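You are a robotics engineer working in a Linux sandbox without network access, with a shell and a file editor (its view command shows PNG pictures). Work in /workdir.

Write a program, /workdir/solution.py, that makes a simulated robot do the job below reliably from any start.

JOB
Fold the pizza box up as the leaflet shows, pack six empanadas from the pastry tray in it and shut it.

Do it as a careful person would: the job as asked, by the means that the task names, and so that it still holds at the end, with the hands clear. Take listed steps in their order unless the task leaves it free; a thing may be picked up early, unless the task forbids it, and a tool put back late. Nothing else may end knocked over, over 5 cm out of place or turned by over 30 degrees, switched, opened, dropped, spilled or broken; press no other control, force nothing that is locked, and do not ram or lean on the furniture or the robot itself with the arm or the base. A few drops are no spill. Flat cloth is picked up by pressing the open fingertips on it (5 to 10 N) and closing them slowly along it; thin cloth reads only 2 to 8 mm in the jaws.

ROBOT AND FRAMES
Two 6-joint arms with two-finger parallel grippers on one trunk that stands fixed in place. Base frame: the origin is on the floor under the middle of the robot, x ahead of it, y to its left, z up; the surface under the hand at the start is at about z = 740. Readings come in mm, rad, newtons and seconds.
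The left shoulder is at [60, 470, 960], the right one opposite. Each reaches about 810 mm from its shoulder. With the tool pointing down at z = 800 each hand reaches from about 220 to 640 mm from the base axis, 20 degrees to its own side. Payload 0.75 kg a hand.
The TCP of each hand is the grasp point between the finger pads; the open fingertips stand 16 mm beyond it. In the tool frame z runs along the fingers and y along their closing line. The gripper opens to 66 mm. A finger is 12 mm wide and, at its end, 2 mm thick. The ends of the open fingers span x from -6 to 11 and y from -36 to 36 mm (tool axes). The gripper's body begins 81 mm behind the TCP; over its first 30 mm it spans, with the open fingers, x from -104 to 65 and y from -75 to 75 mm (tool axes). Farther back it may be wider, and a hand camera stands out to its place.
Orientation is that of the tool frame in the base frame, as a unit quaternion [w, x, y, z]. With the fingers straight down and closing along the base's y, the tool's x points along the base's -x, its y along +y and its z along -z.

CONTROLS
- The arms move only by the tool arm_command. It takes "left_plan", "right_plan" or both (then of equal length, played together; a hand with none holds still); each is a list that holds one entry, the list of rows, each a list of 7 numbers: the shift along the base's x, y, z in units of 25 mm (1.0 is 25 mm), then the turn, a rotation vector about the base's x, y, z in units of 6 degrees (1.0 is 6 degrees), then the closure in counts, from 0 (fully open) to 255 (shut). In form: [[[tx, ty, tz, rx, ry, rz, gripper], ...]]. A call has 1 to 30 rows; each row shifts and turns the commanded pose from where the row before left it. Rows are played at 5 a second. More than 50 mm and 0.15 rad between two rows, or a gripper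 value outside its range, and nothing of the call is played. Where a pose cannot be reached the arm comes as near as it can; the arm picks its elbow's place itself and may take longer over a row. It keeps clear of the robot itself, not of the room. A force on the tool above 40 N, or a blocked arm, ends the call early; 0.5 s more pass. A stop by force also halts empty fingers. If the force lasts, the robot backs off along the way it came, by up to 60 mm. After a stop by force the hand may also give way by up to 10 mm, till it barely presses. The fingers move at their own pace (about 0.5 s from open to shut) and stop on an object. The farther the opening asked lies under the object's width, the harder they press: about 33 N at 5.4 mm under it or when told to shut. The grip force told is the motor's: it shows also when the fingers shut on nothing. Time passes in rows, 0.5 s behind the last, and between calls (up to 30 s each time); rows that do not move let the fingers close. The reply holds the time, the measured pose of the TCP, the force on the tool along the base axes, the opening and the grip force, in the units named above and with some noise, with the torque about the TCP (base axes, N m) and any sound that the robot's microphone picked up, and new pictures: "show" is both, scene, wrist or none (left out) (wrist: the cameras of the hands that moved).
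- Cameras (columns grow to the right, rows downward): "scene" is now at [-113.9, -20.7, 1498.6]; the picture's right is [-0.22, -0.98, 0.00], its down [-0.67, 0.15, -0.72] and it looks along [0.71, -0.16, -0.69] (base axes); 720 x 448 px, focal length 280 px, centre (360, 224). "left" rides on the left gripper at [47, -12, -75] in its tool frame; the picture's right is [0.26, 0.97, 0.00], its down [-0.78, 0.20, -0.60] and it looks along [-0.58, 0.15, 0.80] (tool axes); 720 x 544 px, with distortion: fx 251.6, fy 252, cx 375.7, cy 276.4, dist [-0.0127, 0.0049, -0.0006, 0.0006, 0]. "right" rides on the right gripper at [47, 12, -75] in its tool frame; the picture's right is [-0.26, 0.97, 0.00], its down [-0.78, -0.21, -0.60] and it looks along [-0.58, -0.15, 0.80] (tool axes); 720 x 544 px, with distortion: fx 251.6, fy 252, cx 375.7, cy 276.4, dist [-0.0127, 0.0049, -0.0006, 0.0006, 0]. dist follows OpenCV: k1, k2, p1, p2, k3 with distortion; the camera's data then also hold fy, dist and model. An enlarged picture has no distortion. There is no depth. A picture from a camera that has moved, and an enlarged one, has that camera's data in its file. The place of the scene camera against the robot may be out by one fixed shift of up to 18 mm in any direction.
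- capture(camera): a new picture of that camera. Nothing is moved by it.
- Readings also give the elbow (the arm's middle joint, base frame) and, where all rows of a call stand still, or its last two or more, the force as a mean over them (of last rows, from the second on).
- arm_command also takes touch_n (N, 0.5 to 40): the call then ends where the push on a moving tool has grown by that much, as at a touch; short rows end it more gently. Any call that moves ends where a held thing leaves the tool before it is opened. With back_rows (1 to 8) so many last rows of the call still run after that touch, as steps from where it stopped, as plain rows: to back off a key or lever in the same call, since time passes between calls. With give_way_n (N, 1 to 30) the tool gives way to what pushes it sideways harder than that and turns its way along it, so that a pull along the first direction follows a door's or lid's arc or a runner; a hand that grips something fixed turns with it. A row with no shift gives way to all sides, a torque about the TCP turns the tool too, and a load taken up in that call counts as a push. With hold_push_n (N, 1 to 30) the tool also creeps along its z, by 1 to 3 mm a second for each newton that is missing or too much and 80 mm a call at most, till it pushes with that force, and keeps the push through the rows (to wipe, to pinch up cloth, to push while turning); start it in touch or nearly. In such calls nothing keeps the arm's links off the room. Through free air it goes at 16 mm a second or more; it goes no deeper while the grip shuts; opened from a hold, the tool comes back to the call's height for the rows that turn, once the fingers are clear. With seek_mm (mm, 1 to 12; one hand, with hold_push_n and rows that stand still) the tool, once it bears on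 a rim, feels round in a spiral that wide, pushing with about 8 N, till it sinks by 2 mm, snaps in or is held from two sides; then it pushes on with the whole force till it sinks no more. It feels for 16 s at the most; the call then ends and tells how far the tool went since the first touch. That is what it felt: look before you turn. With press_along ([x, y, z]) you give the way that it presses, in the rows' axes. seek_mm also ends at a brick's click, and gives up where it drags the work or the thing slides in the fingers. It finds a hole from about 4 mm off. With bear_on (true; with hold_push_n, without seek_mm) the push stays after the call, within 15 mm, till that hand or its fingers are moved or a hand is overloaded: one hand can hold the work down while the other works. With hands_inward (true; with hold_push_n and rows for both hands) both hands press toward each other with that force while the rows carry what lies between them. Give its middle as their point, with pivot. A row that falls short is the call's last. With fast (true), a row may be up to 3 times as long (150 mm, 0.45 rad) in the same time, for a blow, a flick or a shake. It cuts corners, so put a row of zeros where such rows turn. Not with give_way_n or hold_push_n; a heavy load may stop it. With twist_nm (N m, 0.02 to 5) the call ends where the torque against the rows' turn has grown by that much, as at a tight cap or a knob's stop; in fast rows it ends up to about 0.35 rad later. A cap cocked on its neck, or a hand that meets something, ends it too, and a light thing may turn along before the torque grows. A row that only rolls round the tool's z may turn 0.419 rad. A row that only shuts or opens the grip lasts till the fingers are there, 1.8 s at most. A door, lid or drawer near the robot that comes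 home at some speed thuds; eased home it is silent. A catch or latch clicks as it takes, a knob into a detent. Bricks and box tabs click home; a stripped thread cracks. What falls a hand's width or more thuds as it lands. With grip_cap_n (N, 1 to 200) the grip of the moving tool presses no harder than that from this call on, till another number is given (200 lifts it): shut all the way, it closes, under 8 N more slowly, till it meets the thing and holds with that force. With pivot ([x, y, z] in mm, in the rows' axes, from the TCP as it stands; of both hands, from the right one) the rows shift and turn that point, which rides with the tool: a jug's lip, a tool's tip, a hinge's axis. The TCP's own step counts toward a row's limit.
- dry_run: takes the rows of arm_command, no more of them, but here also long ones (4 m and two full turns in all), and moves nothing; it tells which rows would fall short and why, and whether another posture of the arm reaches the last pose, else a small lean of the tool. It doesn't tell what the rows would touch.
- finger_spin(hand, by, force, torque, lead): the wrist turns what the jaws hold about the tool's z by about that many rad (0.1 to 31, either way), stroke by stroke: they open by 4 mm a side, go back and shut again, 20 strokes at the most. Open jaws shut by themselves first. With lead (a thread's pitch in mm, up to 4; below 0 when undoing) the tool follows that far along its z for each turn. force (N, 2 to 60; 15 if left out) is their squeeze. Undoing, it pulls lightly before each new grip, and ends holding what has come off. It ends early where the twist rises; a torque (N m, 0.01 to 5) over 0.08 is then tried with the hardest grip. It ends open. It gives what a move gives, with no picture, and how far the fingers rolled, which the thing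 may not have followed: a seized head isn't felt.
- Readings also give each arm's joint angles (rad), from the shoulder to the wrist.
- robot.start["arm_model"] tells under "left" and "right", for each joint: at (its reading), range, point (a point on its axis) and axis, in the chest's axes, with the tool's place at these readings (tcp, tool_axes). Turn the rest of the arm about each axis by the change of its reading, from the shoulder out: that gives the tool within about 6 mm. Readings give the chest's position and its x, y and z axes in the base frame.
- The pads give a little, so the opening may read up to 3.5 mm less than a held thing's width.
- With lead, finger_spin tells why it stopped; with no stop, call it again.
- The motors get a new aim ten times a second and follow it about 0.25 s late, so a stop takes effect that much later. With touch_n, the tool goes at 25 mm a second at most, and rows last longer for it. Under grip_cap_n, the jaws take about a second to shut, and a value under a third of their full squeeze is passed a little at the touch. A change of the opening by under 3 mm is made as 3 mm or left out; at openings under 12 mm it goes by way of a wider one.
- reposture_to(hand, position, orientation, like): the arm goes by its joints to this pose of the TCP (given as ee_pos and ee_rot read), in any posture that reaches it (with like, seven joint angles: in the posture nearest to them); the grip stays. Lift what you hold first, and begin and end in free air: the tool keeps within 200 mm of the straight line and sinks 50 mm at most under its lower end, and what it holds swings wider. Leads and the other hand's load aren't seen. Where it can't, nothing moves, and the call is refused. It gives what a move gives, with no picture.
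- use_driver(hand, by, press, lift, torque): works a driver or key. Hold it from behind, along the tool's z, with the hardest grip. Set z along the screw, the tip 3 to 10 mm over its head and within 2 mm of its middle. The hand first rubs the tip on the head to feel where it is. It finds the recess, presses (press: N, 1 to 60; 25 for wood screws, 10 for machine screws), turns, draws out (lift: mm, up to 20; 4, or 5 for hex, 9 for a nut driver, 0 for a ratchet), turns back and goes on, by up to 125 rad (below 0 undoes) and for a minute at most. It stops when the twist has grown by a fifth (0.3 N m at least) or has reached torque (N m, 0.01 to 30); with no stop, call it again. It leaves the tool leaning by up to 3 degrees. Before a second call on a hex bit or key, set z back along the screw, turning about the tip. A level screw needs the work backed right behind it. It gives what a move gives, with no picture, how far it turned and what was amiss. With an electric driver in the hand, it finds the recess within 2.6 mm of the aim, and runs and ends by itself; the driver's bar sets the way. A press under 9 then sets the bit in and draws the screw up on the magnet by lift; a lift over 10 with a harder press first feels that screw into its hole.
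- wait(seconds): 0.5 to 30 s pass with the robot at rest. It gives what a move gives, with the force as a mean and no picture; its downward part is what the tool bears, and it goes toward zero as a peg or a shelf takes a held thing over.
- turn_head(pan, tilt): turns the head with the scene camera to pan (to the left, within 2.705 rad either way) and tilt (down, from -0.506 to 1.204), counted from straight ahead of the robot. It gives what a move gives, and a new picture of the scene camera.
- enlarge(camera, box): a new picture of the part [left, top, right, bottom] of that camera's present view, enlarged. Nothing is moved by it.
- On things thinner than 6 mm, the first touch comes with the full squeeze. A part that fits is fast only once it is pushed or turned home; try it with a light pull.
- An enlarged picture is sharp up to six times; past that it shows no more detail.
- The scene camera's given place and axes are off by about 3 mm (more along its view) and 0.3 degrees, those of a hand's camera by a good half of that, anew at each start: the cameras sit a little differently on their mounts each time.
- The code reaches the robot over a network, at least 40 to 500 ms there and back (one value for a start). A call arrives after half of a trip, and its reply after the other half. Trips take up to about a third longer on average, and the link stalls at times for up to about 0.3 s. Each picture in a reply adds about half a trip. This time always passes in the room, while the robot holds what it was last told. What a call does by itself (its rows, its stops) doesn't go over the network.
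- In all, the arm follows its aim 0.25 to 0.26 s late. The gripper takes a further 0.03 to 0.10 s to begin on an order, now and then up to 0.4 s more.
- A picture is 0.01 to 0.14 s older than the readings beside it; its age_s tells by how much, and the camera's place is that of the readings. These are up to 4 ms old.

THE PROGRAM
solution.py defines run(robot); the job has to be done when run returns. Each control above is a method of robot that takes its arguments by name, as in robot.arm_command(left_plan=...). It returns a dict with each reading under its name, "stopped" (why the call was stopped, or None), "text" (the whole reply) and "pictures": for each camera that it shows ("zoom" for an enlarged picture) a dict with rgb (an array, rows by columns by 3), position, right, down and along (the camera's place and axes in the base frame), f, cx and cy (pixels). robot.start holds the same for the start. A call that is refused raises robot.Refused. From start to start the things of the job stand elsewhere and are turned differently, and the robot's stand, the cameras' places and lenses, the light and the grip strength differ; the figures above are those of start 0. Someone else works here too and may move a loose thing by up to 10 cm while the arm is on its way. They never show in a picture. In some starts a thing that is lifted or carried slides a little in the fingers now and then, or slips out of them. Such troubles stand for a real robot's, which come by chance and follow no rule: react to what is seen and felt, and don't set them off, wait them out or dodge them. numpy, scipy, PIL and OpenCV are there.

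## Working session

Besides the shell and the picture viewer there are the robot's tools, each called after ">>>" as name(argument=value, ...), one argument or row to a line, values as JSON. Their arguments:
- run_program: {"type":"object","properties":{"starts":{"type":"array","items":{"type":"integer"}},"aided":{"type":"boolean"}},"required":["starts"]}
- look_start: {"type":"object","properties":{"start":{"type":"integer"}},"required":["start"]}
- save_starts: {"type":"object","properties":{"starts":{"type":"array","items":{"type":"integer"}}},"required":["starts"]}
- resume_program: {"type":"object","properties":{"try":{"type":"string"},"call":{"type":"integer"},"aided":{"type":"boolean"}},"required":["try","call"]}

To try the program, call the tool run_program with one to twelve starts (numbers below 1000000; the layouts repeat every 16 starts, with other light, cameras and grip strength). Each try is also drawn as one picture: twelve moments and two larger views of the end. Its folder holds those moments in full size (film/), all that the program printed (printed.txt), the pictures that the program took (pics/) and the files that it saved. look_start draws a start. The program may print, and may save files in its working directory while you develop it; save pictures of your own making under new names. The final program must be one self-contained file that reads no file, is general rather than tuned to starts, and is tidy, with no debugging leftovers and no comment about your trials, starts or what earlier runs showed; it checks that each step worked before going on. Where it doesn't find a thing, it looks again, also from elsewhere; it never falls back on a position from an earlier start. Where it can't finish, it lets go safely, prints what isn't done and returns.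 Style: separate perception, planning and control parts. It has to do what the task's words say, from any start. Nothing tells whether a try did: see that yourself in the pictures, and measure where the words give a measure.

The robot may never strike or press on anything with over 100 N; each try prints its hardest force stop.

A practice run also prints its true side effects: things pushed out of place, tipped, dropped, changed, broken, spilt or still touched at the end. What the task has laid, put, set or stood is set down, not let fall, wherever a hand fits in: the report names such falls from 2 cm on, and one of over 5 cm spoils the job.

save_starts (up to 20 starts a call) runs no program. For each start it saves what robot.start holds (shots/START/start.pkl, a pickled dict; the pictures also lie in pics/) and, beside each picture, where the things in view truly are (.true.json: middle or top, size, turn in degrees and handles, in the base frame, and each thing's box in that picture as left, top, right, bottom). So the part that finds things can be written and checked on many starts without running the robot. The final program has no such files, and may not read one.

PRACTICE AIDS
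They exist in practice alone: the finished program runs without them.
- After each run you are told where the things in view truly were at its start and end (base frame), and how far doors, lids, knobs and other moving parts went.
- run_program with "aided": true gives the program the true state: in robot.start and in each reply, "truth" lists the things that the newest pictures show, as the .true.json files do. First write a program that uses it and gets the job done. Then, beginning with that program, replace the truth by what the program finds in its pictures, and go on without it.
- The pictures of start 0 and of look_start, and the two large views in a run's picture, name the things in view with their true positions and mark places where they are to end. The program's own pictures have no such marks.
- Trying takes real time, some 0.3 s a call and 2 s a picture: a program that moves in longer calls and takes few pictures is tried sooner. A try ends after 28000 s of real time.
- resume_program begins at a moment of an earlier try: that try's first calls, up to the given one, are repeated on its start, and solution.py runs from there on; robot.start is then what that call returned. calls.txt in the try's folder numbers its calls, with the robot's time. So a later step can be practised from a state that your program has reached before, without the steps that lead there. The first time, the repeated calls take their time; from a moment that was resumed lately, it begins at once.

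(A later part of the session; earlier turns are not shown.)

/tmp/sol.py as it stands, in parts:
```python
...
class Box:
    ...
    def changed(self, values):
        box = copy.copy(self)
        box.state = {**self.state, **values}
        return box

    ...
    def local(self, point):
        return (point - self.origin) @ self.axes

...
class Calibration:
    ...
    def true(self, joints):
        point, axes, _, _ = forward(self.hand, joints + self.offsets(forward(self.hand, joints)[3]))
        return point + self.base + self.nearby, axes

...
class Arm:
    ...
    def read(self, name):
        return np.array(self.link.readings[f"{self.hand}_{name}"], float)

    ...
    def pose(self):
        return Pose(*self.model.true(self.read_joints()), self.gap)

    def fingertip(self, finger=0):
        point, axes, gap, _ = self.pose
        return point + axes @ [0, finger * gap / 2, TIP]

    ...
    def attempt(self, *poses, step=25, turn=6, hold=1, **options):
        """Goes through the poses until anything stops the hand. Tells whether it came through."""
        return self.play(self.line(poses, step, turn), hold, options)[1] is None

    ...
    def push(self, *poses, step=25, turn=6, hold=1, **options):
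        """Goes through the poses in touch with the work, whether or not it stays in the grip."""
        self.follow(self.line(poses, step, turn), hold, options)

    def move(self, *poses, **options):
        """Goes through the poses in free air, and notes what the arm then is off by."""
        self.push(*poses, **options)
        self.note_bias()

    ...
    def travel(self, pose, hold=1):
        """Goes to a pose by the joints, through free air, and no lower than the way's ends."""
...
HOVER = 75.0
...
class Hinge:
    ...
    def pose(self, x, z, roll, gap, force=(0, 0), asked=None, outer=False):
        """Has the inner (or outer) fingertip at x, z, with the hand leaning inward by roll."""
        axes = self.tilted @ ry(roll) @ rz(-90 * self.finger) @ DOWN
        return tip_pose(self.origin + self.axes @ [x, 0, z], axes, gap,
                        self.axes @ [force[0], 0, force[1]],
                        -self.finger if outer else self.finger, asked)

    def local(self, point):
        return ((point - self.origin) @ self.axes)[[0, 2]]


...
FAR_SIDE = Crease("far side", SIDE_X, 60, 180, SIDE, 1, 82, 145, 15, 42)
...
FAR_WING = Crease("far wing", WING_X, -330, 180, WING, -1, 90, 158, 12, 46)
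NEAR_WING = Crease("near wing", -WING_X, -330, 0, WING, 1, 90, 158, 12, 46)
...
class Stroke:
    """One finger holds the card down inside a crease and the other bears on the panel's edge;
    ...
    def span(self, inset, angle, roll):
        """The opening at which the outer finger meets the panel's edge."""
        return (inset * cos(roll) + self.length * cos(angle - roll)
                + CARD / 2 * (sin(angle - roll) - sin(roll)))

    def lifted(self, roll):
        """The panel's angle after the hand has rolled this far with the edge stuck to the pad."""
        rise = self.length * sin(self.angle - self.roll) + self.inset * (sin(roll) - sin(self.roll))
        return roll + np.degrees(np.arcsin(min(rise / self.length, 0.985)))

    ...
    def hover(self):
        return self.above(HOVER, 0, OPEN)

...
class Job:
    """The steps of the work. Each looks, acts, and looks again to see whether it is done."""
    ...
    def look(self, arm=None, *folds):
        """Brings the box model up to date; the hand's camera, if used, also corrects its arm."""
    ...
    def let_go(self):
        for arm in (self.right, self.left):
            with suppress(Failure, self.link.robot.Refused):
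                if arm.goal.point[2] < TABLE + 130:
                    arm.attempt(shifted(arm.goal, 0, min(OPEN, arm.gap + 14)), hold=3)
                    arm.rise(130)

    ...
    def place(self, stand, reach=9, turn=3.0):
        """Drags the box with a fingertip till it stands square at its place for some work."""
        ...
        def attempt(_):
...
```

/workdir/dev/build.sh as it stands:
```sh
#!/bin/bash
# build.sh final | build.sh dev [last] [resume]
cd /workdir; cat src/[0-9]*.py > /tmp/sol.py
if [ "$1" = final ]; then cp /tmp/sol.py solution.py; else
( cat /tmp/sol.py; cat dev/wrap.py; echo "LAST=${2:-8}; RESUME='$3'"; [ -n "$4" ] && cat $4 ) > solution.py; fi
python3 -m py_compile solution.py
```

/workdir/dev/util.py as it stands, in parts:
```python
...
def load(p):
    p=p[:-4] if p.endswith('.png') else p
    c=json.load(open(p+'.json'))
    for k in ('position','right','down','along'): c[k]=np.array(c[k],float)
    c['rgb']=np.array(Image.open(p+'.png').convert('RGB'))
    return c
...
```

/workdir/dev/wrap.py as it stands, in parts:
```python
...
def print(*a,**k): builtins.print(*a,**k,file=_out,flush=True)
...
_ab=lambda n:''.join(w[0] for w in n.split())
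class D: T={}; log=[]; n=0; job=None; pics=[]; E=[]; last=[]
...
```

```bash
cd /workdir; grep -h "^T " runs/067*/out.txt | cut -c1-230
```

```text
T fs  r-4 N9 zi1.9 zo-2.7 | zi0.3 zo-2.4 g49/65 x-14.2 : 1.5(-0.8,47) 2.8(0.4,47) 4.7(1.8,47) 6.1(3.0,47) 7.1(3.8,47) 8.1(4.6,47) 9.0(5.4,47) 10.5(6.6,47) 11.9(8.0,47) 0.0(8.0,37)  rest 0.0 #80
T fs  r-5.5 N9 zi2.9 zo-2.7 | zi-0.0 zo-2.6 g35/65 x-20.6 : -0.0(-0.6,38) -0.0(0.1,38) -0.0(1.3,37) -0.0(2.4,37) -0.0(2.9,37) -0.0(3.6,37) -0.0(4.1,37) -0.0(5.1,37) -0.0(6.3,37) -0.0(8.2,37)  rest 0.0 #107
T fs  r-4 N14 zi1.2 zo-2.8 | zi-0.3 zo-3.0 g49/65 x-11.5 : 1.8(-0.5,47) 3.1(0.7,46) 4.7(2.0,46) 6.2(3.2,46) 6.7(3.6,46) 7.8(4.5,46) 8.6(5.2,46) -0.0(5.0,37)  rest 0.0 #132
T fs  r-5.5 N14 zi3.4 zo-2.9 | zi-0.1 zo-2.6 g29/65 x-22.0 : -0.0(-0.9,37) -0.0(0.1,37) -0.0(1.4,37) -0.0(2.1,37) -0.0(2.8,37) -0.0(3.4,37) -0.0(4.0,37) -0.0(5.1,37) -0.0(6.2,37) -0.0(7.8,37)  rest 0.0 #159
T fs  r-7 N12 zi4.5 zo-2.8 | zi0.1 zo-2.5 g27/65 x-25.7 : -0.0(-0.5,37) -0.0(0.3,37) -0.0(1.7,36) -0.0(2.5,36) -0.0(3.1,36) -0.0(3.6,36) -0.0(4.2,36) -0.0(5.3,36) -0.0(6.4,36) -0.0(8.0,36)  rest 0.0 #193
T fw  r-4 N9 zi1.2 zo-2.7 | zi0.2 zo-2.5 g50/65 x-10.5 : 2.7(-0.8,50) 4.6(0.6,50) 6.7(2.1,50) 8.6(3.3,50) 9.9(4.4,50) 10.7(4.9,50) 12.1(6.0,50) 12.9(7.2,50) 0.0(6.1,37)  rest 0.0 #234
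T fw  r-5.5 N9 zi2.9 zo-2.6 | zi0.2 zo-2.4 g35/65 x-20.9 : 0.2(-0.8,37) 0.0(0.3,37) 0.0(1.4,37) 0.0(2.5,37) 0.0(3.0,36) 0.0(3.7,36) 0.0(4.3,36) 0.0(5.0,36) 0.0(6.3,36) 0.0(8.1,36)  rest 0.1 #255
T fw  r-4 N14 zi1.4 zo-2.7 | zi-0.1 zo-2.7 g51/65 x-11.1 : 2.6(-0.8,51) 4.6(0.5,51) 7.1(2.3,50) 8.7(3.3,50) 9.8(4.2,50) 11.2(5.1,50) 12.1(5.7,50) 13.3(7.3,50) 0.0(6.0,36)  rest 0.0 #282
T fw  r-5.5 N14 zi2.9 zo-2.8 | zi-0.0 zo-2.7 g34/65 x-20.8 : 0.3(-0.7,38) 0.1(0.3,37) 0.1(1.5,37) 0.1(2.5,37) 0.1(3.0,37) 0.1(3.8,37) 0.1(4.1,37) 0.1(5.1,37) 0.1(6.3,37) 0.1(8.1,37)  rest 0.1 #303
T fw  r-7 N12 zi4.3 zo-2.7 | zi0.1 zo-2.5 g29/65 x-25.8 : 0.0(-0.3,37) 0.0(0.5,37) 0.0(1.8,37) 0.0(2.7,37) 0.0(3.3,37) 0.0(3.8,37) 0.0(4.5,37) 0.0(5.5,37) 0.0(6.5,37) 0.0(8.2,37)  rest 0.1 #330
T fs  r-4 N9 zi1.0 zo-2.8 | zi-0.6 zo-3.0 g47/65 x-12.8 : 2.3(-0.5,47) 3.5(0.5,46) 5.3(2.0,46) 6.7(3.2,46) 7.4(3.8,46) 8.6(4.8,46) 9.4(5.4,46) 10.8(6.7,46) 12.9(8.3,46) 15.4(10.5,46)  rest 0.1 #69
T fs  r-5.5 N9 zi2.9 zo-2.8 | zi0.1 zo-2.5 g39/65 x-21.3 : 1.7(-0.5,39) 2.8(0.5,39) -0.0(1.4,36) -0.0(2.3,36) -0.0(3.0,36) -0.0(3.6,36) -0.0(4.1,36) -0.0(5.1,36) -0.0(6.2,35) -0.0(7.9,35)  rest 0.0 #90
T fs  r-4 N14 zi0.9 zo-3.0 | zi0.2 zo-2.6 g50/65 x-10.4 : 2.2(-0.4,46) 3.8(0.8,46) 5.1(2.0,46) 6.6(3.2,46) 7.5(3.9,46) 8.6(4.7,46) 9.7(5.6,46) 11.2(6.9,46) 12.9(8.2,46) 15.9(10.6,46)  rest 0.2 #129
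T fs  r-5.5 N14 zi2.5 zo-3.0 | zi0.1 zo-2.6 g36/65 x-20.2 : -0.0(-0.8,42) 0.2(0.2,41) 2.2(1.6,41) 3.8(2.7,41) 4.5(3.3,41) -0.0(3.5,37)  rest 0.0 #146
T fs  r-7 N12 zi4.0 zo-3.0 | zi-0.4 zo-3.0 g27/65 x-25.3 : -0.0(-0.6,36) -0.0(0.5,36) -0.0(1.5,36) -0.0(2.5,36) -0.0(3.0,36) -0.0(3.8,35) -0.0(4.3,35) -0.0(5.0,36) -0.0(6.3,35) -0.0(8.0,35)  rest 0.0 #173
T fw  r-4 N9 zi1.4 zo-2.8 | zi0.3 zo-2.6 g54/65 x-10.7 : 3.3(-0.7,54) 5.4(0.8,54) 8.1(2.6,54) 9.9(3.9,54) 10.9(4.7,54) 12.1(5.5,53) 13.4(6.4,53) 15.3(7.8,53) 18.0(9.6,53) 22.3(12.4,53)  rest 5.4 #210
T fs  r-4 N9 zi1.0 zo-2.7 | zi0.0 zo-2.5 g52/65 x-11.1 : 2.3(-0.4,51) 3.7(0.9,51) 5.7(2.5,51) 7.1(3.7,51) 7.6(4.6,50) 8.5(5.2,50) 9.4(6.0,50) 11.1(7.3,50) 0.0(6.7,39)  rest 0.1 #61
T fs  r-5.5 N9 zi2.9 zo-2.7 | zi0.1 zo-2.4 g33/65 x-21.8 : -0.0(-0.9,38) -0.0(0.2,37) -0.0(1.5,37) -0.0(2.1,37) -0.0(3.0,37) -0.0(3.5,37) -0.0(4.2,37) -0.0(5.1,37) -0.0(6.4,37) -0.0(8.1,37)  rest 0.0 #88
T fs  r-4 N14 zi0.6 zo-3.0 | zi-0.1 zo-2.8 g52/65 x-10.7 : 2.2(-0.4,49) 3.5(0.7,49) 5.3(2.2,49) 6.9(3.5,49) 7.9(4.4,49) 8.9(5.2,49) 10.0(6.1,49) 11.4(7.3,49) 13.1(8.6,49) 16.1(11.1,49)  rest 0.1 #115
T fs  r-5.5 N14 zi3.3 zo-2.9 | zi0.1 zo-2.4 g34/65 x-22.1 : -0.0(-0.5,36) -0.0(0.2,36) -0.0(1.5,36) -0.0(2.3,36) -0.0(2.9,36) -0.0(3.5,36) -0.0(4.2,36) -0.0(5.1,36) -0.0(6.0,36) -0.0(7.9,36)  rest 0.0 #149
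T fs  r-7 N12 zi4.9 zo-2.5 | zi0.4 zo-2.1 g26/65 x-26.6 : -0.0(-0.7,37) -0.0(0.3,37) -0.0(1.6,37) -0.0(2.4,37) -0.0(3.2,37) -0.0(3.8,37) -0.0(4.3,37) -0.0(5.2,37) -0.0(6.4,37) -0.0(8.4,36)  rest 0.0 #188
T fw  r-4 N9 zi1.0 zo-2.6 | zi0.1 zo-2.4 g49/65 x-11.6 : 2.7(-0.6,49) 4.3(0.6,49) 6.4(2.0,49) 8.5(3.6,49) 9.4(4.2,49) 10.6(5.2,49) 11.6(5.9,49) 13.0(7.0,49) 0.0(6.2,37)  rest 0.0 #217
T fw  r-5.5 N9 zi3.6 zo-2.3 | zi0.6 zo-1.9 g37/65 x-22.8 : 3.2(-0.4,37) 4.4(0.4,37) 6.3(1.7,37) 7.6(2.5,37) 8.7(3.4,37) 9.4(3.8,37) 10.2(4.4,37) 11.1(5.3,37) 0.0(6.3,36)  rest 0.1 #237
T fw  r-4 N14 zi1.2 zo-2.4 | zi0.1 zo-2.4 g53/65 x-9.9 : 3.3(-0.3,53) 5.0(1.0,53) 7.3(2.6,53) 9.7(4.2,53) 10.7(4.9,53) 11.9(5.9,53) 12.8(6.6,52) 0.1(5.0,36)  rest 0.1 #264
T fw  r-5.5 N14 zi2.9 zo-2.6 | zi0.4 zo-2.1 g36/65 x-20.4 : 0.1(-0.5,43) 0.6(0.4,40) 2.5(1.7,40) 4.1(2.8,40) 4.7(3.2,40) 5.8(4.0,40) 6.7(4.6,40) 0.4(5.0,37)  rest 0.4 #283
T fw  r-7 N12 zi4.3 zo-2.7 | zi0.1 zo-2.5 g30/65 x-25.3 : 0.2(-0.3,38) 0.1(0.8,37) 0.1(2.0,37) 0.1(2.8,37) 0.1(3.4,37) 0.1(3.9,37) 0.1(4.5,37) 0.1(5.6,37) 0.1(6.8,37) 0.1(8.6,36)  rest 0.1 #312
T fs  r-4 N9 zi0.6 zo-3.0 | zi-0.1 zo-2.9 g55/65 x-7.3 : 2.1(-0.6,54) 3.5(0.6,54) 5.7(2.4,54) 7.4(3.8,54) 7.9(4.7,53) 8.6(5.3,52) 0.0(4.6,42)  rest 0.0 #64
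T fs  r-5.5 N9 zi2.8 zo-3.0 | zi0.1 zo-2.7 g39/65 x-19.6 : -0.0(-0.6,37) -0.0(0.1,36) -0.0(1.4,38) -0.0(2.4,38) -0.0(3.1,38) -0.0(3.5,37) -0.0(4.3,37) -0.0(5.2,37) -0.0(6.3,37) -0.0(8.2,37)  rest 0.0 #85
T fs  r-4 N14 zi1.2 zo-2.8 | zi0.0 zo-2.6 g46/65 x-12.8 : 1.9(-0.7,44) 2.9(0.2,44) -0.0(1.4,39) -0.0(2.6,39) -0.0(3.1,39) -0.0(3.9,39) -0.0(4.4,39) -0.0(5.4,38) -0.0(6.6,38) -0.0(8.6,38)  rest 0.0 #112
T fs  r-5.5 N14 zi2.4 zo-2.9 | zi0.1 zo-2.7 g38/65 x-19.5 : -0.0(-0.6,45) 0.9(0.5,44) 2.7(1.8,44) 4.2(3.0,44) 4.9(3.6,44) 6.1(4.4,44) 7.1(5.2,44) 8.4(6.3,44) 10.3(7.7,44) 13.0(9.7,44)  rest 0.0 #146
T fs  r-7 N12 zi4.6 zo-3.0 | zi-0.3 zo-2.9 g25/65 x-26.0 : -0.0(-0.5,37) -0.0(0.4,37) -0.0(1.6,37) -0.0(2.4,36) -0.0(3.0,37) -0.0(3.5,36) -0.0(4.1,36) -0.0(5.1,36) -0.0(6.3,36) -0.0(8.0,36)  rest 0.0 #173
T fw  r-4 N9 zi1.0 zo-3.1 | zi0.1 zo-2.7 g51/65 x-12.4 : 2.6(-0.9,51) 4.4(0.3,50) 7.1(2.2,50) 8.8(3.4,50) 9.7(4.0,50) 10.9(4.9,50) 12.0(5.8,50) 0.0(4.8,38)  rest 0.0 #213
T fw  r-5.5 N9 zi2.5 zo-3.1 | zi-0.1 zo-2.8 g36/65 x-20.8 : 0.2(-0.7,38) 0.1(0.2,38) 0.1(1.5,37) 0.1(2.4,38) 0.1(2.9,38) 0.1(3.8,37) 0.1(4.4,37) 0.1(5.3,37) 0.1(6.4,37) 0.1(8.3,37)  rest 0.2 #234
T fw  r-4 N14 zi1.5 zo-2.8 | zi0.1 zo-2.7 g51/65 x-11.0 : 3.1(-0.8,51) 5.0(0.5,51) 7.3(2.2,51) 9.5(3.7,51) 10.4(4.4,51) 11.4(5.3,51) 11.9(6.0,51) 0.0(5.1,37)  rest 0.0 #260
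T fw  r-5.5 N14 zi2.9 zo-3.1 | zi-0.1 zo-2.8 g36/65 x-20.9 : 0.2(-0.7,44) 1.0(0.4,43) 3.0(1.7,42) 4.8(2.9,42) 5.3(3.3,42) 6.5(4.2,42) 7.6(4.9,42) 9.2(6.0,42) 11.1(7.3,42) 14.1(9.3,42)  rest 0.1 #281
T fw  r-7 N12 zi3.9 zo-3.0 | zi-0.1 zo-2.7 g28/65 x-26.0 : 0.0(-0.5,37) 0.0(0.4,36) 0.0(1.6,36) 0.0(2.6,36) 0.0(3.2,36) 0.0(3.8,36) 0.0(4.3,36) 0.0(5.2,36) 0.0(6.4,36) 0.0(8.1,36)  rest 0.1 #308
```

```bash
cd /workdir; for i in 1 2 3 4 5 6; do echo "=== x$i"; grep -n "wait" dev/x$i.py | cut -c1-220; done; ls -d runs/06[0-5]*; grep -h "^T " runs/062*/out.txt | cut -c1-250 | head -20
```

```text
=== x1
=== x2
=== x3
=== x4
=== x5
17:        job.link.wait(.5 if i<3 else 2); t=job.link.readings['time_s']; job.link.call('capture',camera='right'); D.log[-1][2].setdefault('time_s',t)
=== x6
runs/060_start0
runs/060_start11
runs/060_start13
runs/060_start14
runs/060_start4
runs/060_start5
runs/060_start6
runs/060_start9
runs/061_start11
runs/061_start4
runs/061_start5
runs/061_start6
runs/061_start9
runs/062_start11
runs/062_start13
runs/062_start4
runs/062_start5
runs/062_start6
runs/062_start9
runs/063_start13
runs/063_start4
runs/063_start9
runs/064_start13
runs/064_start4
runs/064_start5
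runs/064_start6
runs/064_start9
runs/065_start13
runs/065_start4
runs/065_start5
runs/065_start6
runs/065_start9
T c9r6   fs  r-2.8 F12,19,14 lvl 4.9 x[ 1.3  3.1 -0.9] dx -2.0 g59,46/55 n10,0 t2.2 phi 0/57  rest 0.0 #66
T c16f3  fs  r-2.8 F14,19,11 lvl 4.6 x[ 1.2  1.9 -2. ] dx -3.9 g56,44/53 n2,0 t1.6 phi 0/54  rest 0.1 #76
T c12r6  fs  r-2.8 F12,16,15 lvl 4.1 x[-0.8  0.5 -0.3] dx -0.2 g60,47/56 n10,0 t2.1 phi 0/59  rest 0.1 #86
T c12f3  fs  r-2.8 F13,20,12 lvl 4.5 x[-0.1 -0.3  0.9] dx -2.2 g60,47/56 n8,0 t1.8 phi 0/59  rest 0.0 #96
T c16f3  ns  r-2.8 F19,17,8 lvl 4.9 x[-1.6 -4.4 -0.3] dx -1.5 g61,46/56 n15,0 t1.6 phi 0/58  rest 0.0 #115
T c12r6  ns  r-2.8 F22,18,16 lvl 4.6 x[ 0.  -1.  -1.1] dx -1.5 g61,44/55 n10,0 t1.7 phi 1/57  rest 0.6 #125
T c12f3  ns  r-2.8 F18,28,26 lvl 4.4 x[-1.1 -1.1 -2. ] dx -0.7 g60,54/55 n10,5 t1.1 phi 58/57  rest 18.7 #135
T c12r6  wt  r-2.8 F11,20,18 lvl 4.9 x[ 1.2  2.1 -2.1] dx -1.2 g60,46/57 n10,0 t2.2 phi 6/53  rest 8.6 #154
T c12f3  fw  r-2.8 F11,17,13 lvl 4.8 x[1.  0.6 1.2] dx -2.5 g61,40/51 n10,0 t1.9 phi 0/71  rest 0.1 #181
T c9r6   fw  r-2.8 F14,20,16 lvl 4.5 x[ 1.1  4.  -1.3] dx -2.2 g60,43/50 n8,0 t2.0 phi 0/69  rest 0.3 #191
T c16f3  fw  r-2.8 F16,18,11 lvl 4.4 x[-0.6 -0.8 -0.4] dx -1.1 g61,40/51 n17,0 t1.7 phi 0/71  rest 0.1 #201
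T c12r6  fw  r-2.8 F11,19,14 lvl 4.7 x[ 1.8  2.3 -1.7] dx -2.6 g59,39/50 n10,0 t2.0 phi 0/68  rest 0.2 #211
T c9r6   nw  r-2.8 F12,17,12 lvl 4.9 x[-1.4 -1.5 -1.1] dx -2.0 g61,41/50 n8,0 t1.9 phi -0/69  rest -0.3 #225
T c16f3  nw  r-2.8 F9,18,14 lvl 4.7 x[-0.5 -0.8 -0.5] dx -2.6 g61,41/50 n14,0 t1.1 phi -1/70  rest -0.9 #235
T c12r6  nw  r-2.8 F11,16,14 lvl 4.4 x[-1.4 -2.5 -0.8] dx -1.9 g61,39/50 n9,0 t1.8 phi -0/70  rest -0.3 #245
T c12f3  nw  r-2.8 F13,23,17 lvl 4.2 x[ 0.3 -1.9 -3.2] dx -1.2 g59,39/49 n10,0 t1.2 phi -1/68  rest -1.1 #255
T c16f3  f   r-2.8 F10,16,15 lvl 5.8 x[-1.7 -0.7 -0.5] dx -3.7 g59,40/50 n13,0 t1.2 phi 0/67  rest 0.0 #268
T c12r6  f   r-2.8 F14,18,16 lvl 6.1 x[ 1.6  0.7 -0.5] dx -5.3 g58,42/49 n10,0 t1.8 phi 0/65  rest 0.1 #278
T c12f3  f   r-2.8 F22,21,25 lvl 5.7 x[ 1.8  0.6 -1.8] dx -3.7 g60,41/50 n10,0 t1.2 phi 0/65  rest 0.1 #288
T c9r6   f   r-2.8 F20,19,17 lvl 5.4 x[-1.8 -0.2 -1.2] dx -1.7 g62,40/51 n7,0 t1.9 phi 0/68  rest 0.1 #298
```

```bash
cd /workdir; ls dev; ls; python3 - <<'EOF'
import json,glob
f=sorted(glob.glob('shots/*/*scene*.true.json')+glob.glob('shots/*/pics/*scene*.true.json'))[0]
T=json.load(open(f))
for t in (T if isinstance(T,list) else T.get('things',T)):
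    if 'side' in t['name'] or 'wing' in t['name'] or t['name']=='pizza box': print(t)
EOF
```

```text
base.py
build.sh
c1.py
c2.py
c3.py
c4.py
ctl.py
data.py
e1.py
e10.py
e11.py
e12.py
e13.py
e14.py
e15.py
e16.py
e17.py
e18.py
e19.py
e2.py
e20.py
e21.py
e22.py
e23.py
e24.py
e25.py
e26.py
e27.py
e28.py
e29.py
e3.py
e30.py
e31.py
e32.py
e33.py
e34.py
e35.py
e36.py
e37.py
e38.py
e39.py
e4.py
e40.py
e41.py
e42.py
e43.py
e5.py
e6.py
e7.py
e8.py
e9.py
flat.py
g1.py
g2.py
harness.py
k1.py
kin.py
lg.py
mk.sh
r1.py
r2.py
r3.py
rp.py
sheet.py
show.sh
sk.py
sm.py
t1.py
t10.py
t11.py
t2.py
t3.py
t4.py
t5.py
t6.py
t7.py
t8.py
t9.py
top.py
util.py
wrap.py
x1.py
x2.py
x3.py
x4.py
x5.py
x6.py
x7.py
x8.py
x9.py
__pycache__
dev
pics
runs
shots
solution.py
src
start0
v
{'name': 'pizza box', 'centre': [445.0, -273.0, 741.0], 'size': [253.0, 223.0, 3.0], 'yaw': -159.0, 'tilt': 0, 'foot_top_z': [740.0, 743.0], 'box': [351, 228, 449, 307]}
{'name': 'pizza box inside', 'top': [445.0, -274.0, 743.0], 'size': [226.0, 186.0], 'yaw': -159.0}
{'name': 'pizza box right side', 'centre': [304.0, -328.0, 741.0], 'moves': 'turns', 'axis': [-0.37, 0.93, 0.0], 'pivot': [327.0, -319.0, 741.0], 'now': 0.0, 'shut_open': [90.0, 0.0], 'box': [397, 273, 460, 319]}
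```

```bash
cd /workdir; for i in $(seq 1 16); do echo "--- e$i: $(grep -m3 '#' dev/e$i.py | cut -c1-160 | tr '\n' ' ')"; done; grep -il "scoop\|wedge\|ramp" dev/*.py; grep -h "^T " runs/063*/out.txt | cut -c1-300 | head -12; ls runs | head -40 | tr '\n' ' '
```

```text
--- e1:     # persistence test 
--- e2:         R=B@ry(rad(roll))@rz(rad(90))@DOWN   # tool y = -X(box) 
--- e3: 
--- e4: 
--- e5:         R=B@ry(rad(roll))@rz(rad(90))@DOWN   # tool y = -X(box) 
--- e6:         R=B@ry(rad(roll))@rz(rad(90))@DOWN   # tool y = -X(box) 
--- e7: 
--- e8:         R=B@ry(rad(roll))@rz(rad(90))@DOWN   # tool y = -X(box) 
--- e9: 
--- e10: 
--- e11:         org,yaw=truebox(S); org=org+rz(rad(yaw))@[*P,0]; B=rz(rad(yaw+ang))   # hinge at origin, flap toward -x 
--- e12: 
--- e13: 
--- e14: 
--- e15: 
--- e16: 
T fw  N8 P21 r1 dx-2.0 roll-2.4,0.9 dz-2.6 lift3.5 g61.2,61.2 n6,6 F-12,17 1.1:3.7 2.4:3.8 4.0:3.8 5.5:3.8 8.5:3.8 11.6:3.8 
T fw  N16 P21 r1 dx-0.7 roll-2.6,1.2 dz-2.8 lift4.1 g62.6,62.3 n16,15 F-11,17 1.1:4.6 2.5:4.6 4.0:4.6 5.6:4.6 8.6:4.6 11.6:4.6 
T fw  N25 P28 r1 dx-5.3 roll-2.6,1.3 dz-2.6 lift3.6 g58.7,50.4 n5,4 F-11,21 1.1:4.1 2.5:4.1 4.0:4.1 5.6:4.1 8.6:3.4 11.6:3.4 
T fw  N8 P21 r4 dx-2.6 roll-2.5,4.1 dz-2.7 lift7.0 g62.3,61.6 n8,7 F-11,18 1.1:7.2 2.5:7.3 4.0:7.3 5.6:7.3 8.6:7.3 11.7:7.3 
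T fw  N16 P21 r4 dx-0.6 roll-2.4,4.0 dz-2.5 lift6.5 g60.1,59.4 n9,15 F-12,15 1.1:6.8 2.5:6.9 4.0:6.9 5.6:6.9 8.6:6.9 11.7:6.9 
T fw  N25 P28 r4 dx-1.3 roll-2.3,4.6 dz-2.4 lift6.8 g61.6,61.2 n20,25 F-10,23 1.1:7.2 2.4:7.8 4.0:7.8 5.5:7.8 8.6:7.8 11.6:7.8 
T fw  N16 P21 r8 dx-0.4 roll-2.2,7.9 dz-2.4 lift9.8 g63.4,53.3 n16,0 F-3,20 1.6:0.0 
T fw  N25 P28 r8 dx0.3 roll-2.9,-2.9 dz-3.3 lift0.0 g65.5,65.5 n0,0 F1,6 0.0:-0.1 STOP
T f   N8 P21 r1 dx-1.9 roll-2.6,1.1 dz-2.8 lift3.9 g61.9,61.6 n9,8 F-5,20 1.2:4.0 2.5:4.2 4.0:4.2 5.6:4.2 8.6:4.2 11.7:4.2 
T f   N16 P21 r1 dx-2.4 roll-2.6,0.8 dz-2.7 lift3.6 g60.8,60.5 n17,15 F-3,23 1.1:4.2 2.5:4.2 4.0:4.2 5.6:4.2 8.6:4.2 11.6:4.2 
T f   N25 P28 r1 dx-1.1 roll-2.1,1.3 dz-2.3 lift3.6 g60.8,56.2 n16,9 F-6,24 1.7:4.5 3.0:4.5 4.5:4.5 6.1:4.5 9.2:4.5 12.2:4.5 
T f   N8 P21 r4 dx-1.1 roll-2.5,4.0 dz-2.6 lift6.7 g60.1,59.8 n9,8 F-2,21 1.1:7.3 2.5:7.4 4.0:7.4 5.6:7.4 8.6:7.4 11.7:7.4 
002_start0 003_start0 004_start0 005_start0 006_start0 006_start1 006_start14 006_start7 007_start0 008_start0 009_start0 010_start0 011_start1 012_start1 013_start1 014_start1 015_start1 016_start4 017_start4 018_start0 019_start0 020_start0 021_start1 022_start1 023_start3 024_start3 025_start3 026_start3 027_start3 028_start3 029_start3 030_start3 031_start3 032_start3 033_start3 034_start3 035_start3 036_start3 037_start3 038_start3 
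```

```bash
cd /workdir; for i in 2 3 4 5; do echo "=== e$i"; head -c 1500 dev/e$i.py; done
```

```text
=== e2
def run(robot):
    S=H(robot); h='right'; A=Arm(S,h,PAR[0,h])
    org,yaw=np.array([444.9,-273,740]),21.24
    def tool(a,roll,gap):
        R=B@ry(rad(roll))@rz(rad(90))@DOWN   # tool y = -X(box)
        return org+B@a+R@[0,gap/2,-16],R,gap
    def rep(n):
        a,b=[B.T@(t-org) for t in A.tips()]
        print(n,'A',a,'B',b,'gap',S.r['right_finger_gap'],S.r['right_finger_force'],'F',B.T@S.r['right_force'],S.angles())
    for k,(r0,z,cap,g) in enumerate(((-1.3,-1,8,54),(-1.3,-3,14,54),(-1.0,-4,20,54))):
        if k: org,yaw=truebox(S,S.r)
        B=rz(rad(yaw)); print('trial',r0,z,cap,g,org,yaw)
        A.travel(*tool((-112.5,0,40),r0,66))
        A.go([tool((-112.5,0,20),r0,66)],free=True)
        A.go([tool((-112.5,0,9),r0,66)],free=True)
        A.go([tool((-112.5,0,z),r0,66)],hold=1,step=4); rep('down')
        A.go([tool((-112.5,0,z),r0,g)],hold=3,grip_cap_n=cap); rep('shut')
        for roll in (4,8,12,16,21,26,32):
            A.go([tool((-110,0,z),roll,g)],hold=0,turn=0.05,show='wrist'); rep('roll')
            if S.r['right_finger_force']<2: break
        A.go([tool((-110,0,20),roll,66)],hold=3,show='both'); rep('open')
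    S.save()
=== e3
def run(robot):
    S=H(robot); org,yaw=S.box(); B=rz(rad(yaw)); rng=np.random.default_rng(int(org[0]))
    data=[]
    def travel(h,q1):
        q0=ik(h,*S.cmd[h]); n=int(np.ceil(max(abs(q1-q0).max()/0.07,1)))
        while True:
            way=[fk(h,q0+(q1-q0)*(i+1)/n) for i in range(n)]; pp=[S.cmd[h]]+way
            if all(np.linalg.norm(a[0]-b[0])<45 and np.linalg.norm(rv(a[1]@b[1].T))<.14 for a,b in zip(pp,pp[1:])): break
            n+=1
        if min(p[2] for p,R in way)<795: return False
        S.go(h,[(p,R,66,1) for p,R in way],hold=1,show='wrist'); return True
    S.go('left',[(np.array([330,330,1000.]),DOWN,66)])
    for h,N in (('right',45),('left',30)):
        if h=='left': travel('right',ik('right',np.array([250,-600,1000.]),DOWN))
        n=0
        while n<N:
            if h=='right': p=org+B@[rng.uniform(-190,170),rng.uniform(-250,230),rng.uniform(70,170)]
            else: p=org+B@[rng.uniform(-170,120),rng.uniform(100,450),rng.uniform(80,190)]
            t=rad(rng.uniform(0,45)); a=rng.uniform(0,2*np.pi)
            R=mat(t*np.array([np.cos(a),np.sin(a),0]))@rz(rng.uniform(-np.pi,np.pi))@DOWN
            q=ik(h,p,R)
            if q is None or (q<QMIN+.15).any() or (q>QMAX-.15).any() or q[4]<.3 or abs(q[3])>1.6: continue
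            if abs(q[5]-ik(h,*S.cmd[h])[5])>1.6: continue
            w=p-200*R[:,2]
            if min(p[0],w[0])<260 or max(p[0],w[0])>580: continue
            m=1 if h=='right' else -1
            c=dict(position=p+R@[47,12*m,-7=== e4
def run(robot):
    S=H(robot); h='right'
    def travel(q1,st=0.05,hold=1):
        q0=ik(h,*S.cmd[h]); n=int(np.ceil(max(abs(q1-q0).max()/st,1)))
        S.go(h,[(*fk(h,q0+(q1-q0)*(i+1)/n),66,1) for i in range(n)],hold=hold)
        print(deg(q1-q0),'|',deg(qof(S.r,h)-q1),'|',pose(S.r,h)[0]-S.cmd[h][0],S.r['right_force'])
    q=ik(h,np.array([450,-350,880.]),DOWN); travel(q)
    for i in range(6):
        for d in (8,-8,-8,8):
            q=q.copy(); q[i]+=rad(d); travel(q)
    print('slow')
    for d in (8,-8,-8,8):
        q=q+rad(d)*np.array([1,.5,-1,1,1,1]); travel(q,.01)
    print('fast')
    for d in (16,-16,-16,16):
        q=q+rad(d)*np.array([1,.5,-1,1,1,1]); travel(q,.07)
    for k in range(2): travel(q,hold=10)
    S.call('wait',seconds=3); travel(q)
=== e5
def run(robot):
    S=H(robot); h='right'; A=Arm(S,h,PAR[1,h])
    org,yaw=np.array([455.4,-302.7,740]),0; B=rz(rad(yaw))
    def tool(a,roll,gap):
        R=B@ry(rad(roll))@rz(rad(90))@DOWN   # tool y = -X(box)
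        return org+B@a+R@[0,gap/2,-16],R,gap
    def rep(n):
        a,b=[B.T@(t-org) for t in A.tips()]
        print(n,'A',a,'B',b,'gap',S.r['right_finger_gap'],S.r['right_finger_force'],'F',B.T@S.r['right_force'],S.angles())
    A.travel(*tool((30,-60,40),0,60))
    A.go([tool((30,-60,15),0,60)],free=True)
    A.go([tool((30,-60,1),0,60)],step=4); rep('down')
    A.go([tool((-15,-60,1),0,60)],step=6); rep('drag')
    A.go([tool((-15,-60,40),0,60)],free=True,show='scene'); rep('up')
    org,yaw=truebox(S,S.r); B=rz(rad(yaw)); print(org,yaw)
    A.travel(*tool((-117,0,40),-20,66))
    A.go([tool((-117,0,15),-20,66)],free=True,show='wrist')
    A.go([tool((-117,0,0),-20,66)],step=4,show='wrist'); rep('down')
    S.zoom(org+B@[-150,0,0],100)
    A.go([tool((-117,0,0),-20,48)],hold=3,grip_cap_n=8,show='wrist'); rep('shut')
    for roll,g in ((-15,48),(-10,48),(-5,48),(0,47),(5,45),(10,42),(10,36),(10,30),(5,22),(0,15),(0,8)):
        A.go([tool((-117,0,0),roll,g)],hold=1,turn=0.05,show='wrist'); rep('roll')
    A.go([tool((-117,0,0),0,66)],hold=3,show='wrist'); rep('open')
    S.save()
```

```bash
cd /workdir; cat > dev/x10.py <<'EOF'

def trial(job,crease,inset,r0,N,push):
    arm=job.right; st=Stroke(job.box.changed({crease.panel:0.0}),crease,100); h=st.hinge; st.inset=inset; st.roll=r0; st.gap=min(66,st.span(st.inset,0,-3)+4)
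    A=lambda r,up,p=0,asked=None:h.pose(st.inset,st.level+up,r,st.gap,(0,-p),asked)
    arm.travel(A(r0,HOVER)); arm.move(A(r0,14)); arm.push(A(r0,3),A(r0,-.5),A(r0,-.5,9),step=4)
    x,st.level=h.local(arm.fingertip(h.finger)); s0=f"x{x-st.inset:.1f}"; st.inset=x; S=[]
    zi=lambda:h.local(arm.fingertip(h.finger))[1]; zo=lambda:h.local(arm.fingertip(-h.finger))[1]
    def P(r,sq=9):
        gp=st.span(st.inset,st.lifted(r),r); return h.pose(st.inset,st.level,r,gp,(0,-push),gp-sq)
    ok=arm.attempt(A(r0,0,push),P(r0,6),hold=4,grip_cap_n=8); st.inset=min(st.inset,arm.gap-crease.length+1); s0+=f" g{arm.gap:.0f} dz{zo()-zi():.1f}"; za=zo()-zi()
    if ok: ok=arm.attempt(P(-1),P(1),hold=0)
    if ok and N!=8: ok=arm.attempt(P(1),hold=2,grip_cap_n=N)
    top=0
    for r in [4,7,9,11,13,16,20,25,30,36]:
        if not ok: break
        ok=arm.attempt(P(r),hold=0,show='wrist'); T=D.T[crease.panel]; top=max(top,T)
        rr=np.degrees(np.arcsin((zo()-zi())/arm.gap)); S.append(f"{T:.1f}({T-rr:.1f},{arm.gap:.0f},{arm.read('finger_force'):.0f})")
        if T<top-4 or T<1: break
    s=f"{_ab(crease.panel):3} i{inset} r{r0} N{N} {s0}: {' '.join(S)} {'' if ok else 'STOP'}"
    with suppress(Blocked): arm.push(h.pose(st.inset,st.level,r*.6,60,(0,-5)),h.pose(st.inset,st.level+10,r*.3,66),hold=0,grip_cap_n=200)
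    arm.move(st.hover(),hold=2,grip_cap_n=200)
    m=job.look(arm,{crease.panel:np.arange(-3,80,3.0)}); print('T',s,'rest',round(D.T.get(crease.panel),1),f'#{D.n}')
def expt(job):
    for i,(c,stand) in enumerate(((FAR_SIDE,'far side'),(FAR_WING,'lid'),(NEAR_WING,'lid'))):
        for j,a in enumerate(((4,-2.8,12,21),(4,-1.8,12,21),(1.5,-2.4,16,21))):
            job.place(stand,18,6); job.right.travel(Stroke(job.box,c,70).hover(),hold=2)
            if j==0: job.look(job.right)
            try: trial(job,c,*a)
            except Blocked as e: print('BL',e); job.let_go(); job.look()
            if D.T[c.panel]>3: break
Job.steps=lambda self:[('survey',self.survey),('x',lambda:expt(self))]
EOF
bash dev/build.sh dev 1 '' dev/x10.py
```

```text
(no output)
```

>>> run_program(
  starts=[5,6,0],
  aided=true,
)

```text
start 5: the program ran to its end; ended at 327 s after 198 calls; force stops 0; side effects: none; picture: runs/068_start5/film.png
truly, at the start (base frame, mm): pizza box middle [397.0, -354.0, 741.0], turned 180.0 degrees; empanada middle [448.0, -16.0, 758.0], turned -89.0 degrees; pizza box inside top [397.0, -356.0, 743.0], turned 180.0 degrees; empanada middle [531.0, -18.0, 758.0], turned -96.0 degrees; empanada middle [368.0, 103.0, 758.0], turned -88.0 degrees; empanada middle [365.0, -13.0, 758.0], turned -95.0 degrees; empanada middle [534.0, 98.0, 758.0], turned -90.0 degrees; empanada middle [451.0, 100.0, 758.0], turned -94.0 degrees; pizza box front wall middle [397.0, -218.0, 741.0], turned to -0.0 degrees (shut 90.0, open 0.0); pizza box wall top middle [397.0, -190.0, 741.0], turned to -0.0 degrees (shut 90.0, open 0.0); pizza box inner wall middle [397.0, -163.0, 741.0], turned to 0.0 degrees (shut 90.0, open 0.0); pizza box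 right front ear middle [246.0, -216.0, 741.0], turned to 0.0 degrees (shut 90.0, open 0.0); pizza box right side middle [245.0, -354.0, 741.0], turned to 0.0 degrees (shut 90.0, open 0.0); pizza box left front ear middle [548.0, -217.0, 741.0], turned to 0.0 degrees (shut 90.0, open 0.0); pizza box left side middle [548.0, -354.0, 741.0], turned to 0.0 degrees (shut 90.0, open 0.0); pastry tray middle [450.0, 42.0, 746.0], turned -92.0 degrees
truly, at the end (base frame, mm): pizza box middle [418.0, -338.0, 742.0], turned -175.0 degrees; empanada middle [448.0, -16.0, 758.0], turned -89.0 degrees; pizza box inside top [418.0, -339.0, 743.0], turned -175.0 degrees; empanada middle [531.0, -18.0, 758.0], turned -96.0 degrees; empanada middle [368.0, 103.0, 758.0], turned -88.0 degrees; empanada middle [365.0, -13.0, 758.0], turned -95.0 degrees; empanada middle [534.0, 98.0, 758.0], turned -90.0 degrees; empanada middle [451.0, 100.0, 758.0], turned -94.0 degrees; pizza box right lid wing middle [303.0, -620.0, 742.0], turned to 0.2 degrees (shut 90.0, open 0.0); pizza box lid middle [443.0, -604.0, 741.0], turned to 0.0 degrees (shut 90.0, open 0.0); pizza box lid flap middle [455.0, -730.0, 742.0], turned to 0.1 degrees (shut 90.0, open 0.0); pizza box right back ear middle [280.0, -487.0, 742.0], turned to 0.0 degrees (shut 90.0, open 0.0); pizza box back wall middle [431.0, -473.0, 742.0], turned to -0.0 degrees (shut 90.0, open 0.0); pizza box left lid wing middle [584.0, -594.0, 742.0], turned to 0.1 degrees (shut 90.0, open 0.0); pizza box right side middle [267.0, -352.0, 742.0], turned to 0.0 degrees (shut 90.0, open 0.0); pizza box left back ear middle [581.0, -458.0, 743.0], turned to 0.0 degrees (shut 90.0, open 0.0)
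truly, parts that move: pizza box front wall turns from 90 (shut) to 0 (open) degrees: -0 at the start, -0 to -0 on the way, 0 at the end; pizza box wall top turns from 90 (shut) to 0 (open) degrees: -0 at the start, -0 to -0 on the way, -0 at the end; pizza box inner wall turns from 90 (shut) to 0 (open) degrees: 0 at the start, 0 to 0 on the way, -0 at the end; pizza box right front ear turns from 90 (shut) to 0 (open) degrees: 0 at the start, 0 to 0 on the way, 0 at the end; pizza box right side turns from 90 (shut) to 0 (open) degrees: 0 at the start, 0 to 0 on the way, 0 at the end; pizza box left front ear turns from 90 (shut) to 0 (open) degrees: 0 at the start, 0 to 0 on the way, 0 at the end; pizza box left side turns from 90 (shut) to 0 (open) degrees: 0 at the start, 0 to 18.7 on the way, 2.9 at the end; pizza box lid turns from 90 (shut) to 0 (open) degrees: 0 at the start, 0 to 0 on the way, 0 at the end

start 6: the program ran to its end; ended at 310 s after 196 calls; force stops 0; side effects: none; picture: runs/068_start6/film.png
truly, at the start (base frame, mm): pizza box middle [403.0, -372.0, 741.0], turned -178.0 degrees; empanada middle [327.0, -11.0, 758.0], turned -92.0 degrees; pizza box inside top [403.0, -374.0, 743.0], turned -178.0 degrees; empanada middle [421.0, 96.0, 758.0], turned -93.0 degrees; empanada middle [256.0, 112.0, 758.0], turned -91.0 degrees; empanada middle [410.0, -19.0, 758.0], turned -99.0 degrees; empanada middle [338.0, 104.0, 758.0], turned -97.0 degrees; empanada middle [245.0, -3.0, 758.0], turned -98.0 degrees; pastry tray middle [333.0, 46.0, 746.0], turned -95.0 degrees; pizza box front wall middle [398.0, -236.0, 741.0], turned to -0.0 degrees (shut 90.0, open 0.0); pizza box wall top middle [397.0, -208.0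, 741.0], turned to -0.0 degrees (shut 90.0, open 0.0); pizza box inner wall middle [396.0, -181.0, 741.0], turned to 0.0 degrees (shut 90.0, open 0.0); pizza box right side middle [251.0, -378.0, 741.0], turned to 0.0 degrees (shut 90.0, open 0.0); pizza box left side middle [554.0, -367.0, 741.0], turned to 0.0 degrees (shut 90.0, open 0.0); pizza box back wall middle [407.0, -508.0, 741.0], turned to -0.0 degrees (shut 90.0, open 0.0); pizza box right front ear middle [247.0, -240.0, 741.0], turned to 0.0 degrees (shut 90.0, open 0.0)
truly, at the end (base frame, mm): pizza box middle [410.0, -333.0, 742.0], turned -173.0 degrees; empanada middle [327.0, -11.0, 758.0], turned -92.0 degrees; pizza box inside top [410.0, -334.0, 743.0], turned -173.0 degrees; empanada middle [421.0, 96.0, 758.0], turned -93.0 degrees; empanada middle [256.0, 112.0, 758.0], turned -91.0 degrees; empanada middle [410.0, -19.0, 758.0], turned -99.0 degrees; empanada middle [338.0, 104.0, 758.0], turned -97.0 degrees; empanada middle [245.0, -3.0, 758.0], turned -98.0 degrees; pizza box right lid wing middle [300.0, -618.0, 742.0], turned to 0.1 degrees (shut 90.0, open 0.0); pizza box lid middle [440.0, -598.0, 741.0], turned to 0.0 degrees (shut 90.0, open 0.0); pizza box lid flap middle [455.0, -724.0, 742.0], turned to 0.1 degrees (shut 90.0, open 0.0); pizza box right back ear middle [275.0, -485.0, 742.0], turned to 0.1 degrees (shut 90.0, open 0.0); pizza box back wall middle [425.0, -468.0, 742.0], turned to -0.0 degrees (shut 90.0, open 0.0); pizza box left lid wing middle [581.0, -585.0, 742.0], turned to 0.1 degrees (shut 90.0, open 0.0); pizza box right side middle [260.0, -350.0, 742.0], turned to 0.0 degrees (shut 90.0, open 0.0); pizza box left back ear middle [575.0, -450.0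, 742.0], turned to 0.0 degrees (shut 90.0, open 0.0)
truly, parts that move: pizza box front wall turns from 90 (shut) to 0 (open) degrees: -0 at the start, -0 to 0.1 on the way, 0 at the end; pizza box wall top turns from 90 (shut) to 0 (open) degrees: -0 at the start, -0 to -0 on the way, 0 at the end; pizza box inner wall turns from 90 (shut) to 0 (open) degrees: 0 at the start, 0 to 0 on the way, -0 at the end; pizza box right side turns from 90 (shut) to 0 (open) degrees: 0 at the start, 0 to 0 on the way, 0 at the end; pizza box left side turns from 90 (shut) to 0 (open) degrees: 0 at the start, 0 to 16.3 on the way, 1.5 at the end; pizza box back wall turns from 90 (shut) to 0 (open) degrees: -0 at the start, -0.1 to -0 on the way, -0 at the end; pizza box right front ear turns from 90 (shut) to 0 (open) degrees: 0 at the start, 0 to 0 on the way, 0 at the end; pizza box left front ear turns from 90 (shut) to 0 (open) degrees: 0 at the start, 0 to 0 on the way, 0 at the end

start 0: the program ran to its end; ended at 363 s after 215 calls; force stops 1, the hardest at 40 N; side effects: none; picture: runs/068_start0/film.png
truly, at the start (base frame, mm): pizza box middle [445.0, -273.0, 741.0], turned -159.0 degrees; empanada middle [450.0, 221.0, 758.0], turned -95.0 degrees; pizza box inside top [445.0, -274.0, 743.0], turned -159.0 degrees; empanada middle [360.0, 110.0, 758.0], turned -96.0 degrees; empanada middle [443.0, 105.0, 758.0], turned -90.0 degrees; empanada middle [367.0, 226.0, 758.0], turned -89.0 degrees; empanada middle [526.0, 100.0, 758.0], turned -97.0 degrees; empanada middle [533.0, 216.0, 758.0], turned -91.0 degrees; pastry tray middle [447.0, 163.0, 746.0], turned -93.0 degrees; pizza box right front ear middle [254.0, -200.0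, 741.0], turned to 0.0 degrees (shut 90.0, open 0.0); pizza box inner wall middle [375.0, -95.0, 741.0], turned to 0.0 degrees (shut 90.0, open 0.0); pizza box wall top middle [385.0, -120.0, 741.0], turned to -0.0 degrees (shut 90.0, open 0.0); pizza box front wall middle [395.0, -146.0, 741.0], turned to -0.0 degrees (shut 90.0, open 0.0); pizza box right side middle [304.0, -328.0, 741.0], turned to 0.0 degrees (shut 90.0, open 0.0); pizza box left front ear middle [535.0, -90.0, 741.0], turned to 0.0 degrees (shut 90.0, open 0.0)
truly, at the end (base frame, mm): pizza box middle [440.0, -334.0, 742.0], turned -179.0 degrees; empanada middle [450.0, 221.0, 758.0], turned -95.0 degrees; pizza box inside top [440.0, -335.0, 743.0], turned -179.0 degrees; empanada middle [360.0, 110.0, 758.0], turned -96.0 degrees; empanada middle [443.0, 105.0, 758.0], turned -90.0 degrees; empanada middle [367.0, 226.0, 758.0], turned -89.0 degrees; empanada middle [526.0, 100.0, 758.0], turned -97.0 degrees; empanada middle [533.0, 216.0, 758.0], turned -91.0 degrees; pizza box right lid wing middle [303.0, -607.0, 742.0], turned to 0.7 degrees (shut 90.0, open 0.0); pizza box lid flap middle [447.0, -728.0, 742.0], turned to 0.1 degrees (shut 90.0, open 0.0); pizza box lid middle [445.0, -601.0, 741.0], turned to 0.0 degrees (shut 90.0, open 0.0); pizza box right back ear middle [291.0, -472.0, 742.0], turned to 0.1 degrees (shut 90.0, open 0.0); pizza box back wall middle [442.0, -470.0, 742.0], turned to -0.0 degrees (shut 90.0, open 0.0); pizza box left lid wing middle [586.0, -602.0, 742.0], turned to 2.5 degrees (shut 90.0, open 0.0); pizza box right side middle [289.0, -337.0, 742.0], turned to 0.0 degrees (shut 90.0, open 0.0); pizza box left back ear middle [593.0, -467.0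, 744.0], turned to 0.1 degrees (shut 90.0, open 0.0)
truly, parts that move: pizza box right front ear turns from 90 (shut) to 0 (open) degrees: 0 at the start, 0 to 0 on the way, 0 at the end; pizza box inner wall turns from 90 (shut) to 0 (open) degrees: 0 at the start, 0 to 0 on the way, -0 at the end; pizza box wall top turns from 90 (shut) to 0 (open) degrees: -0 at the start, -0 to -0 on the way, -0 at the end; pizza box front wall turns from 90 (shut) to 0 (open) degrees: -0 at the start, -0 to 0.1 on the way, 0 at the end; pizza box right side turns from 90 (shut) to 0 (open) degrees: 0 at the start, 0 to 0 on the way, 0 at the end; pizza box left front ear turns from 90 (shut) to 0 (open) degrees: 0 at the start, 0 to 0 on the way, 0 at the end; pizza box right lid wing turns from 90 (shut) to 0 (open) degrees: 0 at the start, 0 to 7 on the way, 0.7 at the end; pizza box right back ear turns from 90 (shut) to 0 (open) degrees: 0 at the start, 0 to 0.1 on the way, 0.1 at the end
```

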